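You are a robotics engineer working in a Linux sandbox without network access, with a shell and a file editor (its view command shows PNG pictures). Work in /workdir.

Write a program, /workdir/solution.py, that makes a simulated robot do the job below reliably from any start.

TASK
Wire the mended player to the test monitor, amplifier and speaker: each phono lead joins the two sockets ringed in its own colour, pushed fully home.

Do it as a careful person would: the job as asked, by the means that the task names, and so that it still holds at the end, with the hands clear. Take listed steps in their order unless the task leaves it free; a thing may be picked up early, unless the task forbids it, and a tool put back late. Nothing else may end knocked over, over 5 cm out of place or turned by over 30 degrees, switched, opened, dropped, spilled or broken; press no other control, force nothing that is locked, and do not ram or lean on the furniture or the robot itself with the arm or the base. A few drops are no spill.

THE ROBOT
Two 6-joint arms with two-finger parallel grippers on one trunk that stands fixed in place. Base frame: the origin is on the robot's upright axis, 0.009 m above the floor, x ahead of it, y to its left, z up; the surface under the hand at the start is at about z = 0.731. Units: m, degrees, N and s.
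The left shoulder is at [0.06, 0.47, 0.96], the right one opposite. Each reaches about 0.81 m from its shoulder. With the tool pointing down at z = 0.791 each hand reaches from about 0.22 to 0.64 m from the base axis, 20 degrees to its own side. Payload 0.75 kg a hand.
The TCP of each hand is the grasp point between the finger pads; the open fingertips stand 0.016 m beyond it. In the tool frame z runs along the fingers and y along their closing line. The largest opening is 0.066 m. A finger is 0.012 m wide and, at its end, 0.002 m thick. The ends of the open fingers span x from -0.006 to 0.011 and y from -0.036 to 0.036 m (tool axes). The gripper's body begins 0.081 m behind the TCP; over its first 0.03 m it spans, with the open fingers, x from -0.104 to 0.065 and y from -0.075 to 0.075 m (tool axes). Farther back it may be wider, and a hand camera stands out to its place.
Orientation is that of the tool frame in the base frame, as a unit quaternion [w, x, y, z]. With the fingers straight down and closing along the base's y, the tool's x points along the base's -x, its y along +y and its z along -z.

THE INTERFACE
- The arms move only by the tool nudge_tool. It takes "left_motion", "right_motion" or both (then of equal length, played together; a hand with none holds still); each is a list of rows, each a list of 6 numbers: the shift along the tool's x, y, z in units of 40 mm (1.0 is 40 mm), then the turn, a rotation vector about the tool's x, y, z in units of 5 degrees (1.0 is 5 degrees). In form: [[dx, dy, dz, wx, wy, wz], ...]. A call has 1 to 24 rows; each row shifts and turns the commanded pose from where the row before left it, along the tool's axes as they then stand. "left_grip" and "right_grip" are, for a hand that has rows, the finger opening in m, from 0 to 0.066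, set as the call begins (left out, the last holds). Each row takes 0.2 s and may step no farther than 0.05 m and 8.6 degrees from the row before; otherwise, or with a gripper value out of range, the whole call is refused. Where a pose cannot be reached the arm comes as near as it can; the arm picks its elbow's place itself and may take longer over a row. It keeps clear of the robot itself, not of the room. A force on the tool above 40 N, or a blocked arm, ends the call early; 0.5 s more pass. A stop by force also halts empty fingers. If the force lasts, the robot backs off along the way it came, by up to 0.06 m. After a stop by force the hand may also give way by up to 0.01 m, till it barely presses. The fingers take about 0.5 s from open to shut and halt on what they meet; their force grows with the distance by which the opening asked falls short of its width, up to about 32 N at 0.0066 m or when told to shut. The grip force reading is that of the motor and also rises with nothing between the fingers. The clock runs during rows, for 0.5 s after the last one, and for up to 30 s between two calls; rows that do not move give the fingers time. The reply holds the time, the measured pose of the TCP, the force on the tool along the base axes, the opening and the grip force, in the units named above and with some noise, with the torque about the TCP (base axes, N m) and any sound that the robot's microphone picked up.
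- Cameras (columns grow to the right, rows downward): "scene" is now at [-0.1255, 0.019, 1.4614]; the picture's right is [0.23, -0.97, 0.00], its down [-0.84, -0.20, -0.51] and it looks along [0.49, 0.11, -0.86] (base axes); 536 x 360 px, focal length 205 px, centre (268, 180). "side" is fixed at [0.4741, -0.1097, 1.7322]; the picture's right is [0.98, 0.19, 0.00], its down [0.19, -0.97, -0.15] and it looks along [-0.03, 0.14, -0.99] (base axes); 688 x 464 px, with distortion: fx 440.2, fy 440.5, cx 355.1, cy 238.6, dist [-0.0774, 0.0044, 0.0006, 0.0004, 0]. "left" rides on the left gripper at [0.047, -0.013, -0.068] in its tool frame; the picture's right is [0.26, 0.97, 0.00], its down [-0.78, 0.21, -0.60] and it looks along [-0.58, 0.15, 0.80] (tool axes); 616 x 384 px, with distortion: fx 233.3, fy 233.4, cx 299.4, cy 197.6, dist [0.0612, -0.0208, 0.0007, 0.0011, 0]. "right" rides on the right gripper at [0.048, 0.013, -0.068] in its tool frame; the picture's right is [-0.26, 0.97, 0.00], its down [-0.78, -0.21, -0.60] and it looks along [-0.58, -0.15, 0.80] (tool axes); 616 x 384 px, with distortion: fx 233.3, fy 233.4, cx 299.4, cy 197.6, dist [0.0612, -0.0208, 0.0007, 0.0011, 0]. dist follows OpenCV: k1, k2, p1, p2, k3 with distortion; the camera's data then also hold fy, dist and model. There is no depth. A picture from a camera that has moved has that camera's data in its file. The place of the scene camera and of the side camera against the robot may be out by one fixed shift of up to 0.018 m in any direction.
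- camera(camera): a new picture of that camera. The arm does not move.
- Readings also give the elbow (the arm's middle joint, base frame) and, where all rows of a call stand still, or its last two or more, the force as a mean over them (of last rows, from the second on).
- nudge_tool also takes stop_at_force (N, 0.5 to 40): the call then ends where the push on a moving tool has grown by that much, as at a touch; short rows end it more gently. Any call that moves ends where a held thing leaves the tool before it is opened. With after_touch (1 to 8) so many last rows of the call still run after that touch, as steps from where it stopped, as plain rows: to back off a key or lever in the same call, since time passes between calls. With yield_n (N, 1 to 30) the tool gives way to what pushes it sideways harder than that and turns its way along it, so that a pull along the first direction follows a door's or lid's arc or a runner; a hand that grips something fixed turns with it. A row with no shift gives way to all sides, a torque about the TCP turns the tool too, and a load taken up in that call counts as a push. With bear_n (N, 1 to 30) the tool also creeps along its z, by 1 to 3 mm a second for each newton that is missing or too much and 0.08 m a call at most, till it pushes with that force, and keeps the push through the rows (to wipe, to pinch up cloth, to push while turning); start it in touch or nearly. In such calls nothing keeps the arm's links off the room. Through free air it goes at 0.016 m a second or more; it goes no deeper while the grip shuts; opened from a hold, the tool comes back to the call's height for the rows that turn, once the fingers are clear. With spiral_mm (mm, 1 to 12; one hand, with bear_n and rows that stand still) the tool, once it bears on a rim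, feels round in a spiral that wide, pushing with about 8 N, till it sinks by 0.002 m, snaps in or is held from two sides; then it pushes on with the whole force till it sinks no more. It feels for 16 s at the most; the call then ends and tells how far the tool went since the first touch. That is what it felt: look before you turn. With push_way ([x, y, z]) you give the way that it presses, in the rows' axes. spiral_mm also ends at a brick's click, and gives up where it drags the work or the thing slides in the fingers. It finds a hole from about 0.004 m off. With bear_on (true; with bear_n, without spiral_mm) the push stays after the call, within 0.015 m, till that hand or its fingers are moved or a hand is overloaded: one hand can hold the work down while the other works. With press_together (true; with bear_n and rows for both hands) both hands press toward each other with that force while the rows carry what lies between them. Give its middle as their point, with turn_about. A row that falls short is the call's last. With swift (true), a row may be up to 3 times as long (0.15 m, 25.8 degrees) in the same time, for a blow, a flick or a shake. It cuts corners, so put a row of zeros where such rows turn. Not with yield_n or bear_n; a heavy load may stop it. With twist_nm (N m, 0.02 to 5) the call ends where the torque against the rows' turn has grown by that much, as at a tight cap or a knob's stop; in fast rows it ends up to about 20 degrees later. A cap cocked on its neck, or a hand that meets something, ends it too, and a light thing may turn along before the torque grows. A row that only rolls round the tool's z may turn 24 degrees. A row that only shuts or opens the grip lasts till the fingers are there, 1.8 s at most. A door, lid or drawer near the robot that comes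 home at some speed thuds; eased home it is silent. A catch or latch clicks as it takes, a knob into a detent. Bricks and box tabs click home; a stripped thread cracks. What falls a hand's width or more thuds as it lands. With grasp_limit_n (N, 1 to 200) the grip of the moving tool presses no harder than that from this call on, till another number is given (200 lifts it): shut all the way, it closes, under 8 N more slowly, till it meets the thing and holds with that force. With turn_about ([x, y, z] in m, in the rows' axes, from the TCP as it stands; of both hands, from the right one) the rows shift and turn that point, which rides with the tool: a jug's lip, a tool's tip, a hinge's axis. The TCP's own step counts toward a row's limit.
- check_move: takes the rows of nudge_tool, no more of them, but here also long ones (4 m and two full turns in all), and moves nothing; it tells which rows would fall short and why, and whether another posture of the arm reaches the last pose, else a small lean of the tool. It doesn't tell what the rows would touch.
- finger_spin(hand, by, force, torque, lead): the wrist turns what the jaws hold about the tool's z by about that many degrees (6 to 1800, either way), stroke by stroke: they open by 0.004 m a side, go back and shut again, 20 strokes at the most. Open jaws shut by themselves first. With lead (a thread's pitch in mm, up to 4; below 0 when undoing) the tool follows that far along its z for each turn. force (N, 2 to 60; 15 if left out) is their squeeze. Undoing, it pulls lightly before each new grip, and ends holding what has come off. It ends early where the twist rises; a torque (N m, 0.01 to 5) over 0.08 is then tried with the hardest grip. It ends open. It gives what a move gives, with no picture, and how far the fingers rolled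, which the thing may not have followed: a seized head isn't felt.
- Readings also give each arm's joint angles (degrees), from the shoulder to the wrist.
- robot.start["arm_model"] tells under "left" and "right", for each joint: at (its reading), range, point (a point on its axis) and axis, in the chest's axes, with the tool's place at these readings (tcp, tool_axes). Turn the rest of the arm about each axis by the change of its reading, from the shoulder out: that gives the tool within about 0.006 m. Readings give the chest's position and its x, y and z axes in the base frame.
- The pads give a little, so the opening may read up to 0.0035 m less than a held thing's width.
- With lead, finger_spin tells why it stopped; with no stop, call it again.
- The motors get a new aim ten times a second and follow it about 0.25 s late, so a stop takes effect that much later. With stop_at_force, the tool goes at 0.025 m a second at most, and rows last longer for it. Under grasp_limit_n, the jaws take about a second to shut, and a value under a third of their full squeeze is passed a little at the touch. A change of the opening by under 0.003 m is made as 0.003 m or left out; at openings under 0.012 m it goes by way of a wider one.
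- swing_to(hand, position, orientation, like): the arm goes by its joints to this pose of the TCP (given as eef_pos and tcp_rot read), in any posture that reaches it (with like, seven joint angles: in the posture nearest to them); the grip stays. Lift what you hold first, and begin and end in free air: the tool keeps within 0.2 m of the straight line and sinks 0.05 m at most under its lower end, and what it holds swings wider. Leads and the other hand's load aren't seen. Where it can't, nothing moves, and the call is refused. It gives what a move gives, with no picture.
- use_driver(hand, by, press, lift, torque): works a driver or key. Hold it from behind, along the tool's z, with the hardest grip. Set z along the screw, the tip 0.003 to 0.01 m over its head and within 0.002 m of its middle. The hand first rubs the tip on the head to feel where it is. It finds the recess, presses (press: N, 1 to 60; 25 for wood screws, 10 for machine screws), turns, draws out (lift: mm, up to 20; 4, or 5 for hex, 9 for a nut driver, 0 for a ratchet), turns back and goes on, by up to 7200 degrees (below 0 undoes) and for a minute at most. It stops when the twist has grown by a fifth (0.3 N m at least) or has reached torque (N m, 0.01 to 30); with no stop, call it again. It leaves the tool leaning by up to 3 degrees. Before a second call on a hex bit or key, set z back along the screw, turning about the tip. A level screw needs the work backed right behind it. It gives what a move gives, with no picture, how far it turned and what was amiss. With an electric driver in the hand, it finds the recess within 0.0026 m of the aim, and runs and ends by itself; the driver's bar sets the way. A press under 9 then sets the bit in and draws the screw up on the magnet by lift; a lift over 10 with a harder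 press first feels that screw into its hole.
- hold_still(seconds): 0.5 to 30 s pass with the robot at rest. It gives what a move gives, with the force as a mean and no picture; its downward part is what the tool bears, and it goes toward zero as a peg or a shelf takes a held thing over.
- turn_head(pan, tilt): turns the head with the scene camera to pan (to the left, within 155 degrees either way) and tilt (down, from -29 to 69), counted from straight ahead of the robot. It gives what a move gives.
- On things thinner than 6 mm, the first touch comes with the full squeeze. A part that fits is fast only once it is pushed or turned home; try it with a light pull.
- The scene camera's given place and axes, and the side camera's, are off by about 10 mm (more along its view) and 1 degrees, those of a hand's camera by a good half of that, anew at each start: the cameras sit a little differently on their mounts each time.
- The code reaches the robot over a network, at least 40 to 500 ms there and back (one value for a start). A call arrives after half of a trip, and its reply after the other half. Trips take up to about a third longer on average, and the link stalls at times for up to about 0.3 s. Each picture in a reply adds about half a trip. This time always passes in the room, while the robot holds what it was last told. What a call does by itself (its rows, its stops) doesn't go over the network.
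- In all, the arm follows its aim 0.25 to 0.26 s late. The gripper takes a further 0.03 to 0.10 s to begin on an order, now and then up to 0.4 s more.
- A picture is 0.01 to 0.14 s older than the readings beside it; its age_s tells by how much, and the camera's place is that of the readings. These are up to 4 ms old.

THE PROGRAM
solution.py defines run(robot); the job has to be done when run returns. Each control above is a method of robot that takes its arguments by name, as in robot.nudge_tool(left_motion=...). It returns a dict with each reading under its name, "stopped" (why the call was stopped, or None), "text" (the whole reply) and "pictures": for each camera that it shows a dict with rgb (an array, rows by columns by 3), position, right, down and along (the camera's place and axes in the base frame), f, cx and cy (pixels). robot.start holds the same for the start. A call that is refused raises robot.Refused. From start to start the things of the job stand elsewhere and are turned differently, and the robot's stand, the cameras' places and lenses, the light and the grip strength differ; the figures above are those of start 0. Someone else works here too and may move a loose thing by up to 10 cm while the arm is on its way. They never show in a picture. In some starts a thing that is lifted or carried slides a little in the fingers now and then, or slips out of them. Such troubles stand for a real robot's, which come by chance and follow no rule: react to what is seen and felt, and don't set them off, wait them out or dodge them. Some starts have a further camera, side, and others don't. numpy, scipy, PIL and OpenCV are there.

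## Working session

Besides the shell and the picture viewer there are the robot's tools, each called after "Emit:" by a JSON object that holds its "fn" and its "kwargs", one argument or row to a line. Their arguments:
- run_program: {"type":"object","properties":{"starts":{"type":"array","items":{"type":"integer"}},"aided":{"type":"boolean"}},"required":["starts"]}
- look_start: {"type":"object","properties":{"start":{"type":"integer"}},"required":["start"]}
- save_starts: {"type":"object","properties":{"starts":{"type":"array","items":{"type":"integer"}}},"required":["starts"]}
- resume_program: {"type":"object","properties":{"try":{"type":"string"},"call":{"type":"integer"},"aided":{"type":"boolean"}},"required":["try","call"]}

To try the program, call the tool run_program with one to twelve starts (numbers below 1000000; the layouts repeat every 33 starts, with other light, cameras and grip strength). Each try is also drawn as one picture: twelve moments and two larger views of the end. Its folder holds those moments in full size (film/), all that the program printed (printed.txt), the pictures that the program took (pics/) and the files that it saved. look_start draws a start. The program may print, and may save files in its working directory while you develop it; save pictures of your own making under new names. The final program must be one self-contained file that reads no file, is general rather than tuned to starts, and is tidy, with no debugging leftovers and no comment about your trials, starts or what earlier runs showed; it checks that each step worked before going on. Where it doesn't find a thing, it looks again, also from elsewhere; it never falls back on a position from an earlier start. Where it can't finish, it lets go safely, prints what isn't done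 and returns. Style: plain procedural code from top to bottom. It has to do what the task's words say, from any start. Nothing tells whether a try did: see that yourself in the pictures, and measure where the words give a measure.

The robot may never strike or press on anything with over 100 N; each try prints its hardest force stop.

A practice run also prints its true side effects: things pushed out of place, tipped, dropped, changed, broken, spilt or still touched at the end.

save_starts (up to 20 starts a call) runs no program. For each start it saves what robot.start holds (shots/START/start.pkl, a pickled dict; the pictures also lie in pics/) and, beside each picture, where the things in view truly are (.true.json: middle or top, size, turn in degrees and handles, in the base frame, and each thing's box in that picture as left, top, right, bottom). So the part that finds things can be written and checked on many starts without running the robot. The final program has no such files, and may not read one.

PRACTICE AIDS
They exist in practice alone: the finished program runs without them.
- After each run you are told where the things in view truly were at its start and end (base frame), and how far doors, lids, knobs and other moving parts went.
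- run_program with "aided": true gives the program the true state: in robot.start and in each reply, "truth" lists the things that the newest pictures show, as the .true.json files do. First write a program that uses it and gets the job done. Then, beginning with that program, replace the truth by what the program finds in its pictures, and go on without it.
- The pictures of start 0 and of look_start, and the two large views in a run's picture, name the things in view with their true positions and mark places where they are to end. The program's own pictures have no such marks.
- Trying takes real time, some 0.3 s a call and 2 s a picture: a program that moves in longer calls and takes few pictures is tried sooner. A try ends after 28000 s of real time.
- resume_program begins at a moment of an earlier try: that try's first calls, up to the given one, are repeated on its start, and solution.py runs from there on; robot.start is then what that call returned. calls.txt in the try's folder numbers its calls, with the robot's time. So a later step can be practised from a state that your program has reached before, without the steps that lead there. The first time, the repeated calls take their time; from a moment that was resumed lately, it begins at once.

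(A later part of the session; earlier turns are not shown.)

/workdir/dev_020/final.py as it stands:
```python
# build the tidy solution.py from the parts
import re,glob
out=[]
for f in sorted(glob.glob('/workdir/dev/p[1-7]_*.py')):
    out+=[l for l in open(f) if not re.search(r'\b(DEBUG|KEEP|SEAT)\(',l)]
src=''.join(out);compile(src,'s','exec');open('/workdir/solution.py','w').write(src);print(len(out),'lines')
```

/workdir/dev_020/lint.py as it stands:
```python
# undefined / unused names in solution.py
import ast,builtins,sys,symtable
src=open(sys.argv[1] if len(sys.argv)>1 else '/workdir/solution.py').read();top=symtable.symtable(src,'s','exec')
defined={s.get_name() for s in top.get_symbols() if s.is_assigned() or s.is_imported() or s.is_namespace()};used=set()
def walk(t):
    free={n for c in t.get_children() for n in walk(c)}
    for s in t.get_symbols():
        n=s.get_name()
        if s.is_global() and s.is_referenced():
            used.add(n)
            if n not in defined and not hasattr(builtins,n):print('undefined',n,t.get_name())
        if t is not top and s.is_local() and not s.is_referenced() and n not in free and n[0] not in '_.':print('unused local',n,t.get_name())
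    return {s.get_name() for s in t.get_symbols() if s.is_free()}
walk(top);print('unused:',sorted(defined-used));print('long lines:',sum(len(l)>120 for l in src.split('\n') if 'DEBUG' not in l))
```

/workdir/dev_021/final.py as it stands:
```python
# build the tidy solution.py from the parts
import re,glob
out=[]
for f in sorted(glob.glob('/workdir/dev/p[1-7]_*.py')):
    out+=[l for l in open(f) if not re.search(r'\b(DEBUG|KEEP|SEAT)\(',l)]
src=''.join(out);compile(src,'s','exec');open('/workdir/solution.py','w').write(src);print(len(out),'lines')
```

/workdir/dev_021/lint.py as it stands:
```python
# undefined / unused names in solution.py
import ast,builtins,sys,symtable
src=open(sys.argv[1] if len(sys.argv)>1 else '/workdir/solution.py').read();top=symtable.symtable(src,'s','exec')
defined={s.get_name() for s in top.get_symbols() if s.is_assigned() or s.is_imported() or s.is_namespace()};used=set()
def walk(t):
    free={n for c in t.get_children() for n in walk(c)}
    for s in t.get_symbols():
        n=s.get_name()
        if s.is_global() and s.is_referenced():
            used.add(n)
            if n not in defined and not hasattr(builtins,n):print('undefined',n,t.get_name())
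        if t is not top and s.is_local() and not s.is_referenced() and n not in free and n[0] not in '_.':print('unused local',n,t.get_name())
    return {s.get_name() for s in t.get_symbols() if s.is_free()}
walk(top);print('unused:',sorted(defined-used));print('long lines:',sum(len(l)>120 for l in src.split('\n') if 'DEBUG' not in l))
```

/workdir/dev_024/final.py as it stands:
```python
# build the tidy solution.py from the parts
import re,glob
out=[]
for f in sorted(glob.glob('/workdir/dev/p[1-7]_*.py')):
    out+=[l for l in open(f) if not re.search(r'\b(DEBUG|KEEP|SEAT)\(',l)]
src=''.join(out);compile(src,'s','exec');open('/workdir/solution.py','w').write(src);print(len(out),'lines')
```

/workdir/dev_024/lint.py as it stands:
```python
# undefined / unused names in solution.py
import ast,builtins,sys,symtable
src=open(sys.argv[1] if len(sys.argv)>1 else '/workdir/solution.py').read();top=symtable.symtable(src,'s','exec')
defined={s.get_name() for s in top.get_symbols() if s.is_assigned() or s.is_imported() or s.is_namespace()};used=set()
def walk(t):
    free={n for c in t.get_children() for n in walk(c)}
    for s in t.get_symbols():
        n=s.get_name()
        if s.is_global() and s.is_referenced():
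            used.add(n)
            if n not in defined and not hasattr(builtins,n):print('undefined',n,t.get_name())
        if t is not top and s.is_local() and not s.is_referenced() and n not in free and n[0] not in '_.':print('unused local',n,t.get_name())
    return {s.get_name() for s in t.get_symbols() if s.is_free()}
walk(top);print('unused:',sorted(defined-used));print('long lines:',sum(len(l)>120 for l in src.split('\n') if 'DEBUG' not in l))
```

Emit:
{"fn": "resume_program", "kwargs": {
  "try": "025_start2027",
  "call": 87,
  "aided": true
}}

```text
start 2027: the program ran to its end; ended at 703 s after 258 calls; force stops 0; side effects: none; picture: runs/034_start2027/film.png
truly, at the start (base frame, m): yellow phono lead middle [0.372, 0.06, 0.752]; yellow phono plug middle [0.275, -0.04, 0.755], turned -36.0 degrees; yellow phono plug middle [0.311, -0.065, 0.755], turned -39.0 degrees; white phono lead middle [0.454, 0.016, 0.752]; white phono plug middle [0.401, -0.113, 0.755], turned 167.0 degrees; white phono plug middle [0.443, -0.123, 0.755], turned 167.0 degrees; red phono lead middle [0.4, -0.368, 0.752]; red phono plug middle [0.354, -0.24, 0.755], turned -168.0 degrees; red phono plug middle [0.397, -0.231, 0.755], turned -158.0 degrees; blue phono lead middle [0.336, -0.468, 0.752]; blue phono plug middle [0.323, -0.33, 0.755], turned 177.0 degrees; blue phono plug middle [0.367, -0.332, 0.755], turned 177.0 degrees; test amplifier middle [0.557, -0.323, 0.793], turned -95.0 degrees; test speaker middle [0.525, -0.513, 0.851], turned -94.0 degrees; test monitor middle [0.576, 0.163, 0.846], turned -95.0 degrees; mended player middle [0.58, -0.069, 0.784], turned -95.0 degrees
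truly, at the end (base frame, m): yellow phono lead middle [0.279, 0.081, 0.756]; yellow phono plug middle [0.319, 0.138, 0.762], turned -88.0 degrees; yellow phono plug middle [0.309, -0.066, 0.755], turned 175.0 degrees; white phono lead middle [0.353, 0.016, 0.757]; white phono plug middle [0.323, -0.091, 0.759], turned -76.0 degrees; white phono plug middle [0.442, -0.08, 0.755], turned 31.0 degrees; red phono lead middle [0.4, -0.368, 0.752]; red phono plug middle [0.354, -0.24, 0.755], turned -168.0 degrees; red phono plug middle [0.397, -0.231, 0.755], turned -158.0 degrees; blue phono lead middle [0.336, -0.468, 0.752]; blue phono plug middle [0.323, -0.33, 0.755], turned 177.0 degrees; blue phono plug middle [0.367, -0.332, 0.755], turned 177.0 degrees; test speaker middle [0.525, -0.513, 0.851], turned -94.0 degrees; test amplifier middle [0.557, -0.323, 0.793], turned -95.0 degrees; test monitor middle [0.56, 0.188, 0.846], turned -112.0 degrees; blue cloth middle [0.573, 0.553, 0.77], its own corners [[0.697, 0.493, 0.75], [0.659, 0.572, 0.75], [0.515, 0.622, 0.75], [0.435, 0.485, 0.771]], 28% lying open
 5.2 -5.8  0. ]
[196]  ring moved 0 [np.float64(180.0), np.float64(1.0)]
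[198]   W  tcp [360, 140, 993] lag [-0.6 -5.3 -4.8] F [ 1.3  0.8 -4.5] P[364, 131, 978] P[318, -70, 755] mon[-16, 25, 0, -17, 0]
[198]  draw 0.24 [-0.6 -5.3 -4.8] [ 1.3  0.8 -4.5]
[199]  ring moved 0 [np.float64(180.0), np.float64(1.0)]
[201]   W  tcp [355, 140, 1013] lag [ 0.2 -5.3 -4.7] F [ 1.   0.  -3.2] P[360, 131, 997] P[319, -70, 755] mon[-16, 25, 0, -17, 0]
[201]  draw 0.26 [ 0.2 -5.3 -4.7] [ 1.   0.  -3.2]
[202]  ring moved 0 [np.float64(1.0)]
[204]   W  tcp [351, 141, 1032] lag [-0.3 -5.6 -4.8] F [ 0.4 -0.2 -4.3] P[356, 132, 1017] P[320, -70, 755] mon[-16, 25, 0, -17, 0]
[204]  draw 0.28 [-0.3 -5.6 -4.8] [ 0.4 -0.2 -4.3]
[205]  ring moved 0 []
[207]   W  tcp [346, 141, 1052] lag [ 0.2 -5.2 -5.3] F [ 1.1 -1.4 -3.7] P[351, 132, 1037] P[320, -70, 755] mon[-16, 25, 0, -17, 0]
[207]  draw 0.3 [ 0.2 -5.2 -5.3] [ 1.1 -1.4 -3.7]
[208]  ring moved 0 []
[210]   W  tcp [341, 142, 1072] lag [ 0.3 -6.2 -5.6] F [ 0.5  0.5 -4.6] P[347, 132, 1057] P[321, -70, 755] mon[-16, 25, 0, -17, 0]
[210]  draw 0.32 [ 0.3 -6.2 -5.6] [ 0.5  0.5 -4.6]
[211]  ring moved 0 []
[213]   W  tcp [337, 143, 1091] lag [-0.2 -6.2 -5.4] F [-0.2  0.3 -4.3] P[343, 132, 1077] P[322, -67, 755] mon[-16, 25, 0, -17, 0]
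[213]  draw 0.34 [-0.2 -6.2 -5.4] [-0.2  0.3 -4.3]
[214]  ring moved 0 []
[216]   W  tcp [356, 140, 1012] lag [-0.9 -5.5 -3.7] F [-1.3 -1.2  2.1] P[360, 131, 996] P[320, -67, 755] mon[-16, 25, 0, -17, 0]
[216]  put back ('left 43/0/0 c0.2 q[ -68   50   80   33   81 -143]', ('yellow', [319.0, 136.0], 60)) [483.1 101.5 785.2]
[257] scan 8 of 8 r(356,-242,102 u0.28) r(400,-233,102 u0.20) w(329,-91,179) w(443,-76,-58) b(325,-332,87) y(311,-62,-95) b(369,-335,87 c0.1) y(319,137,73)
[258]   W END tcp [300, 403, 1005] lag [ 0.4 -3.4 -4.8] F [ 3.9 -2.4  1.9] P[319, 138, 762] P[309, -66, 755] mon[-16, 25, 0, -17, 0]
Traceback (most recent call last):
  File "solution.py", line 1975, in run
    try: experiment(_R(robot))
         ~~~~~~~~~~^^^^^^^^^^^
  File "solution.py", line 1986, in experiment
    _run(robot)
    ~~~~^^^^^^^
  File "solution.py", line 1853, in run
    wire_up(robot)
    ~~~~~~~^^^^^^^
  File "solution.py", line 1836, in wire_up
    do_job(robot, plugs, pick, target)
    ~~~~~~^^^^^^^^^^^^^^^^^^^^^^^^^^^^
  File "solution.py", line 1938, in do_job
    WATCH(robot, pick['hand'], 'END'); raise RuntimeError('done')
                                       ^^^^^^^^^^^^^^^^^^^^^^^^^^
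RuntimeError: done
```

```bash
cd /workdir && grep -E "=====|FAILED|ring moved|draw " runs/034_start2027/printed.txt | cut -c1-220 | head -40
```

```text
[76] ===== left 43/0/0 c0.3 q[-57  50  81 -60  17  75] ('white', [362.0, -88.0], -78) -> DRAW
[101]  draw 0.18 [-1.  -4.4 -4.2] [ 5.1 -5.5 -2.2]
[102]  ring moved 0 [np.float64(150.0)]
[104]  draw 0.2 [ 0.1 -4.3 -2.7] [ 5.5 -3.8 -1.1]
[105]  ring moved 0 [np.float64(149.0), np.float64(0.0)]
[107]  draw 0.22 [ 0.1 -4.7 -2. ] [ 5.5 -4.9 -1. ]
[108]  ring moved 0 [np.float64(153.0), np.float64(0.0)]
[110]  draw 0.24 [-1.5 -6.6  5.6] [ 5.8 -4.6 -9. ]
[111]  ring moved 0 [np.float64(154.0), np.float64(0.0)]
[113]  draw 0.26 [-1.5 -7.6  5.2] [ 2.9 -2.2 -9.8]
[114]  ring moved 0 [np.float64(151.0), np.float64(0.0)]
[116]  draw 0.28 [-3.3 -7.8  8.2] [  6.9  -5.5 -10.6]
[117]  ring moved 0 [np.float64(0.0)]
[119]  draw 0.3 [ -4.2 -12.1  19.1] [  8.   -3.2 -17.5]
[120]  ring moved 0 []
[122]  draw 0.32 [ -4.3 -13.8  19.3] [  7.4  -1.8 -16.5]
[123]  ring moved 0 []
[125]  draw 0.34 [ -5.4 -13.2  20.2] [  5.7  -2.6 -17.4]
[126]  ring moved 0 [np.float64(29.0)]
[128] FAILED draw
[166] ===== left 43/0/0 c0.0 q[-52  49  82 -58  51 112] ('yellow', [278.0, -37.0], -125) -> DRAW
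[189]  draw 0.18 [-0.4 -3.7 -4.6] [ 5.3 -4.5 -1. ]
[190]  ring moved 0 [np.float64(0.0)]
[192]  draw 0.2 [ 0.  -4.6 -4.3] [ 5.2 -5.4 -0.6]
[193]  ring moved 0 [np.float64(179.0), np.float64(1.0)]
[195]  draw 0.22 [ 0.7 -4.7 -5.2] [ 5.2 -5.8  0. ]
[196]  ring moved 0 [np.float64(180.0), np.float64(1.0)]
[198]  draw 0.24 [-0.6 -5.3 -4.8] [ 1.3  0.8 -4.5]
[199]  ring moved 0 [np.float64(180.0), np.float64(1.0)]
[201]  draw 0.26 [ 0.2 -5.3 -4.7] [ 1.   0.  -3.2]
[202]  ring moved 0 [np.float64(1.0)]
[204]  draw 0.28 [-0.3 -5.6 -4.8] [ 0.4 -0.2 -4.3]
[205]  ring moved 0 []
[207]  draw 0.3 [ 0.2 -5.2 -5.3] [ 1.1 -1.4 -3.7]
[208]  ring moved 0 []
[210]  draw 0.32 [ 0.3 -6.2 -5.6] [ 0.5  0.5 -4.6]
[211]  ring moved 0 []
[213]  draw 0.34 [-0.2 -6.2 -5.4] [-0.2  0.3 -4.3]
[214]  ring moved 0 []
```

```bash
cd /workdir && python3 dev/final.py && python3 dev/lint.py | grep -v "unused local"; wc solution.py; grep -nE "DEBUG|KEEP|truth|open\(|imwrite|pickle" solution.py | head; diff solution.py solution_025.py
```

```text
1831 lines
unused: ['run']
long lines: 0
 1831 11784 92780 solution.py
218,219d217
< # The monitor and the speaker are tall enough to topple; they and their sockets come first and last.
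< TALL = (0, -1)
1119,1120c1117,1118
< def free_spot(picks, plugs, pushes, near, berth=0.0):
<     """Where near this point to lay a plug so that it can be taken straight to a socket, as (cost, pick, spot)."""
---
> def free_spot(picks, plugs, pushes, berth=0.0):
>     """Where to lay a plug so that it can be taken straight to a socket, as (cost, pick, spot)."""
1129c1127
<                 cost = (5 * (1 - room / 0.035) + 3 * length(centre - near) + 50 * max(berth - out, 0)
---
>                 cost = (5 * (1 - room / 0.035) + 3 * length(centre - plug["centre"]) + 50 * max(berth - out, 0)
1162,1165c1160,1163
< def from_side(entry):
<     """Whether a cord runs under a tall device from the side. Lifted there, the narrow box would topple."""
<     asides = [abs((entry - [x, y, 0]) @ about("z", yaw))[1] for x, y, yaw in BENCH["devices"]]
<     return any(0.003 < asides[device] - DEVICE_WIDTH[device] / 2 < 0.03 for device in TALL)
---
> def beside_speaker(entry):
>     """Whether a cord runs under the speaker from the side. Lifted there, the tall, narrow box would topple."""
>     x, y, yaw = BENCH["devices"][-1]
>     return 0.003 < abs((entry - [x, y, 0]) @ about("z", yaw))[1] - DEVICE_WIDTH[-1] / 2 < 0.045
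1215c1213
<             job = free_spot(list(varied.values()), plugs, pushes, picks[0]["plug"]["centre"])
---
>             job = free_spot(list(varied.values()), plugs, pushes)
1363,1365c1361,1363
< def ring_moved(view, socket):
<     """Whether a picture shows a socket's ring well off its place, for the width of its device."""
<     place, least = socket_pose(socket)[0], 0.15 * DEVICE_WIDTH[SOCKET_DEVICE[socket]]
---
> def speaker_moved(view):
>     """Whether a picture shows the speaker's ring well off its place."""
>     place = socket_pose(SOCKETS[-1])[0]
1367,1368c1365,1366
<     return any(least < length(np.cross(ring_position(ring) - place, sight)) < 0.07
<                for ring in find_rings(view) if ring["colour"] == SOCKET_COLOUR[socket])
---
>     return any(0.018 < length(np.cross(ring_position(ring) - place, sight)) < 0.07
>                for ring in find_rings(view) if ring["colour"] == SOCKET_COLOUR[-1])
1376c1374
<     watched = [socket for socket in TALL if length(plug["entry"] - socket_pose(socket)[0]) < 0.15]
---
>     near_speaker = length(plug["entry"] - socket_pose(SOCKETS[-1])[0]) < 0.15
1390c1388
<         given_up = strained == 5 or any(ring_moved(take_picture(robot, hand), socket) for socket in watched)
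---
>         given_up = strained == 5 or near_speaker and speaker_moved(take_picture(robot, hand))
1715c1713
<         plug["risky"] = plug["entry"] is not None and from_side(plug["entry"])
---
>         plug["risky"] = plug["entry"] is not None and beside_speaker(plug["entry"])
1720,1723c1718,1719
<     """Lay down a plug that may have tipped in the fingers, well away from devices that may have shifted.
< 
<     It goes in front of its own sockets, for a lead that gets hooked on a distant one is too short to reach them."""
<     hand, colour = pick["hand"], pick["plug"]["colour"]
---
>     """Lay down a plug that may have tipped in the fingers, well away from devices that may have shifted."""
>     hand = pick["hand"]
1725,1726c1721
<         middle = np.mean([socket_pose(socket)[0] for socket in SOCKETS if SOCKET_COLOUR[socket] == colour], 0)
<         spot = free_spot([dict(pick, joints=true_joints(hand))], plugs, open_pushes(), middle - [0.16, 0, 0], 0.16)[2]
---
>         spot = free_spot([dict(pick, joints=true_joints(hand))], plugs, open_pushes(), berth=0.16)[2]
```

```bash
cd /workdir && cat dev/mock.py | head -60; python3 -c "import ast;ast.parse(open('solution.py').read())"; cp solution.py solution_035.py; sed -n 1355,1415p solution.py; sed -n 1700,1831p solution.py
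```

```text
# smoke test: ideal arms, nearest logged picture. mock.py RUN:START scanNo
import sys;args=sys.argv[1:];sys.argv=sys.argv[:1]
exec(open('/workdir/tmp/t30.py').read());np.set_printoptions(precision=1)
SEAT=lambda s:'';DEBUG=lambda *a:print(*a) if str(a[0]).startswith(('scan','=====','FAIL','route',' search',' regrip','off',' resync',' settle')) else 0
exec([l for l in open('/workdir/dev/debug.py') if l.startswith('def describe')][0])
E,S=scans(args[0]);ids=S[int(args[1])];VS=[use(E[i],E[ids[-1]]) for i in ids]
class Mock:
    Refused=KeyError;w={h:WIDE for h in HANDS};n=0;low=0
    def hold_still(s,**k):return s.nudge_tool()
    def nudge_tool(s,**k):
        r=dict(text='',stopped=None);s.n+=1
        for h in HANDS:
            if h+'_grip' in k:s.w[h]=max(k[h+'_grip'],0.011)
            p,a,q=s.st[h]
            for row in np.reshape(k.get(h+'_motion',[]),(-1,6)):
                p=p+a@row[:3]*0.04;a=a@from_rotvec(np.radians(row[3:]*5));n=inverse(h,p,a,q)
                if n[4]*q[4]<0:print('  cross',np.degrees(q[3:5]),np.degrees(n[3:5]))
                q=n
            s.st[h]=p,a,q
            r.update({h+'_eef_pos':p,h+'_tcp_rot':np.roll(Rotation.from_matrix(a).as_quat(),1),h+'_force':[0,0,0],h+'_gripper_width':s.w[h],h+'_joint angles':np.insert(np.degrees(q*np.where([1,0,0,1,0,1],-SIDE[h],1)),2,0)})
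        return r
def take_picture(robot,hand):return dict(min(VS,key=lambda v:length(v['tcp']-ARM[hand]['tcp'])+0.1*length(to_rotvec(v['axes'].T@ARM[hand]['axes']))+(v['hand']!=hand)))
R=Mock();R.st={h:(*ARM[h]['command'],inverse(h,*ARM[h]['command'],ARM[h]['joints'])) for h in HANDS};[take_reading(h,R.nudge_tool()) for h in HANDS];t0=time.time();plugs=scan(R,[]);print(time.time()-t0,R.n)
draw=choose_draw(plugs)
if draw:
    for p in plugs:p['awkward']=True
    do_job(R,plugs,draw,None);print(R.n)
    for p in plugs:p['awkward']=False
pick,target=choose_job(plugs);pick['plug']['awkward']=True;do_job(R,plugs,pick,target);print(R.n)
R.w[pick['hand']]=0.011;ARM[pick['hand']].update(snagged=True,opening=0.011);lay_down(R,pick,None,0.02)
print(press_in(R,6,0.003));check_socket(R,7);park(R,'left');park(R,'right');print(np.degrees(ARM['right']['aim']),R.n,time.time()-t0)
    if ARM[hand]["opening"] > SHUT:
        tcp, axes = forward(hand, spot["joints"])
        settle(robot, hand, tcp + height * UP, axes, 0.003)
    else:
        TRIED["snags"].append(plug["colour"])
    let_go(robot, hand)


def ring_moved(view, socket):
    """Whether a picture shows a socket's ring well off its place, for the width of its device."""
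    place, least = socket_pose(socket)[0], 0.15 * DEVICE_WIDTH[SOCKET_DEVICE[socket]]
    sight = unit(place - camera_pose(view)[0])
    return any(least < length(np.cross(ring_position(ring) - place, sight)) < 0.07
               for ring in find_rings(view) if ring["colour"] == SOCKET_COLOUR[socket])


def draw_out(robot, hand, plug):
    """Draw a held lead upward till it is free. That takes the device's weight off it instead of dragging it.

    False if the device comes along, for it mustn't tilt far."""
    arm, slack, strained, given_up = ARM[hand], 0, 0, False
    watched = [socket for socket in TALL if length(plug["entry"] - socket_pose(socket)[0]) < 0.15]
    starts = reaches(hand, *over_entry(hand, plug["entry"], DRAW_RISES[0]), AJAR)
    path = [min(starts, key=lambda start: start[0] + swing(true_joints(hand), start[1]))[1]]
    if not travel(robot, hand, path[0], wary=bool(BENCH["filled"])):
        return False
    for rise in DRAW_RISES[1:]:
        tcp, axes = over_entry(hand, plug["entry"], rise)
        if any(length(tcp - seat) > 0.36 for seat in seats(plug["colour"])):
            break
        path.append(moved(hand, path[-1], tcp, axes))
        if not drive(robot, hand, np.linspace(*path[-2:], 5)[1:] - arm["errors"][:6], pause=2):
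            break
        slack = slack + 1 if lag(hand)[2] < 0.0065 and rise > plug["run"] + 0.02 else 0
        strained += lag(hand)[2] > 0.026
        given_up = strained == 5 or any(ring_moved(take_picture(robot, hand), socket) for socket in watched)
        # Near the top, slack may only mean that the other plug has slipped under the device.
        if given_up or slack == 3 and rise < 0.45:
            break
    drive(robot, hand, np.linspace(arm["aim"], path[-5:][0] - arm["errors"][:6], 12)[1:])
    return not given_up


# -------------------------------------------------------------- plugging in

# Where the pin's tip is held, from its socket: back, toward the arm's own side and up.
TO_SEE_RING = np.array([[0.019, 0.022, 0.065], [0.019, 0.035, 0.09], [0.019, -0.04, 0.07], [0.045, 0.01, 0.1]])
TO_SEE_PLUG = np.array([[0.014, 0.024, 0.002], [0.014, -0.032, 0.002], [0.04, 0.015, 0.002]])


def push_pose(push, place, held, short):
    """The tool's pose with the held plug in line with the socket, the barrel's centre this far from the ring."""
    way = direction(socket_pose(push["socket"])[1])
    axes = tool_axes(heading_of(way), push["lean"], push["roll"])
    axes = from_rotvec(np.cross(axes @ held["axis"], way)) @ axes
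    return place - short * way - axes @ held["centre"], axes


def posture_at(push, place, held, offset):
    """The posture with the pin's tip this far from its socket, or None if there is no room for it."""
    hand, (tcp, axes) = push["hand"], push_pose(push, place, held, PIN_TIP)
        follow_devices(views)
        sightings += [plug for view in fresh for plug in find_plugs(view, wanted)]
        sightings.sort(key=lambda plug: plug["doubt"])
        # Where a pick has failed, the plug may not lie flat as one picture makes it seem.
        plugs = distinct([plug for plug in sightings if not failed_grips(plug)], wanted)
        if stage in (3, 5):
            for colour in (wanted - collections.Counter(plug["colour"] for plug in plugs)).elements():
                plugs += search_space(views, colour, plugs, 0.12 if stage == 3 else 0)
        if len(plugs) == wanted.total() and (stage or BENCH["filled"]):
            break
    plugs, top, grid = distinct(plugs + sightings, wanted), top_view(views), mat_grid(0.003)
    cords = np.max([thin_image(top, colour, 9) for colour in COLOURS], 0) > 0.08
    BENCH["clutter"] = grid[cords & (gap_to_devices(grid) > 0.01)][::2]
    for plug in plugs:
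        plug["entry"], plug["run"] = cord_entry(top, plug)
        plug["risky"] = plug["entry"] is not None and from_side(plug["entry"])
    return plugs


def put_back(robot, plugs, pick):
    """Lay down a plug that may have tipped in the fingers, well away from devices that may have shifted.

    It goes in front of its own sockets, for a lead that gets hooked on a distant one is too short to reach them."""
    hand, colour = pick["hand"], pick["plug"]["colour"]
    if ARM[hand]["opening"] > SHUT:
        middle = np.mean([socket_pose(socket)[0] for socket in SOCKETS if SOCKET_COLOUR[socket] == colour], 0)
        spot = free_spot([dict(pick, joints=true_joints(hand))], plugs, open_pushes(), middle - [0.16, 0, 0], 0.16)[2]
        lay_down(robot, pick, spot, 0.02)


def do_job(robot, plugs, pick, target):
    """Take a plug to its socket or to a better place to lie; with no target, draw its lead free."""
    hand, plug, snags = pick["hand"], pick["plug"], len(TRIED["snags"])
    held = pick_up(robot, pick)
    if not held:
        TRIED["picks"].append((plug["centre"], (hand, pick["turn"])))
        return
    TRIED["picks"] = [entry for entry in TRIED["picks"] if length(entry[0] - plug["centre"]) > 0.02]
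    TRIED["moves"].append(plug["colour"])
    TRIED["propped"] += [plug["colour"]] * plug["awkward"]
    ARM[hand]["pin"] = held["centre"] + PIN_TIP * held["axis"]
    if not target:
        TRIED["draws"].append(plug["colour"])
        TRIED["snags"] = [colour for colour in TRIED["snags"] if colour != plug["colour"]]
        if draw_out(robot, hand, plug):
            put_back(robot, plugs, pick)
        else:
            TRIED["snags"].append(plug["colour"])
            lay_down(robot, pick, pick, 0.02)
    elif "socket" not in target:
        lay_down(robot, pick, target, 0.002 + 0.025 * abs(plug["axis"][2]))
    elif not plug_in(robot, target, held):
        TRIED["pushes"].append((target["socket"], hand, target["lean"]))
        put_back(robot, plugs, pick)
    ARM[hand]["pin"] = FINGERTIP
    if not target or len(TRIED["snags"]) > snags:
        follow_devices(look_at_devices(robot, hand))
    elif BENCH["filled"].get(target.get("socket")) == "stuck":
        check_socket(robot, target["socket"])


def check_socket(robot, socket):
    """Look at a socket aslant, note what is in it, and press in a plug that stands proud. Gives the views."""
    hand, views = "left" if socket_pose(socket)[0][1] > 0 else "right", []
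    state, seen, proud = BENCH["filled"].get(socket), None, 0
    take_turn(robot, hand)
    for turn in (-50, 45, 0, -25, 20):
        for view in look_toward(robot, hand, socket, turn, 25, 0.075, 0.045):
            seen, proud = look_at_socket(view, socket, swivel=0.001)
            views.append(view)
        if seen:
            break
    if seen == "empty":
        BENCH["filled"].pop(socket, None)
    elif state == "stuck" or seen and (proud > 0.005 or not state):
        press_in(robot, socket, max(proud, 0.003))
    return views


def unfinished():
    return [socket for socket in SOCKETS if BENCH["filled"].get(socket) != "home"]


def stand_down(robot):
    """After an error, let go of any plug just over the mat."""
    reply = robot.hold_still(seconds=1)
    for hand in HANDS:
        restart_command(hand, reply)
        if SHUT < ARM[hand]["opening"] < OVERFULL:
            tcp, axes = tool_pose(hand)
            step_to(robot, hand, tcp - max(tcp[2] - BENCH["table"] - 0.06, 0) * UP, axes)
            let_go(robot, hand)
        ARM[hand]["pin"] = FINGERTIP


def wire_up(robot):
    """Do one job after another, looking afresh before each, till a check finds every plug home."""
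    checks, views = 0, []
    for _ in range(44):
        plugs = scan(robot, views) if len(BENCH["filled"]) < len(SOCKETS) else []
        draw, views = choose_draw(plugs), []
        pick, target = (draw, None) if draw else choose_job(plugs)
        if pick:
            do_job(robot, plugs, pick, target)
            continue
        for socket in SOCKETS if BENCH["at work"] == "left" else SOCKETS[::-1]:
            views += check_socket(robot, socket)
        checks += 1
        if checks == 3 or not unfinished():
            break


def run(robot):
    """Wire up the devices, leave the hands clear, and tell what isn't done."""
    get_ready(robot)
    surveyed = False
    for _ in range(3):
        try:
            surveyed = surveyed or survey(robot)
            if surveyed:
                wire_up(robot)
            else:
                print("The sockets of the four devices could not be found.")
            break
        except (robot.Refused, ValueError, cv2.error) as error:
            print("A step was broken off:", error)
            stand_down(robot)
    if BENCH["at work"]:
        park(robot, BENCH["at work"])
    for socket in unfinished():
        print(f"Not done: no plug is home in the {DEVICE_NAMES[SOCKET_DEVICE[socket]]}'s "
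              f"{SOCKET_COLOUR[socket]} socket.")
```

```bash
cd /workdir && timeout 500 python3 dev/mock.py 019:76 2 2>&1 | tail -8; cmp solution.py solution_035.py && echo same
```

```text
  cross [-84.1   2.8] [-84.1  -0.8]
 settle held back [ -5.8  -9.6 -16.3] 8.532223692771646
FAILED push
64
  cross [-86.1  -2. ] [-85.9   2.1]
 regrip 11.0
None
[ 20.7 -29.  130.1  -6.6  67.9  22.7] 98 10.120328187942505
same
```

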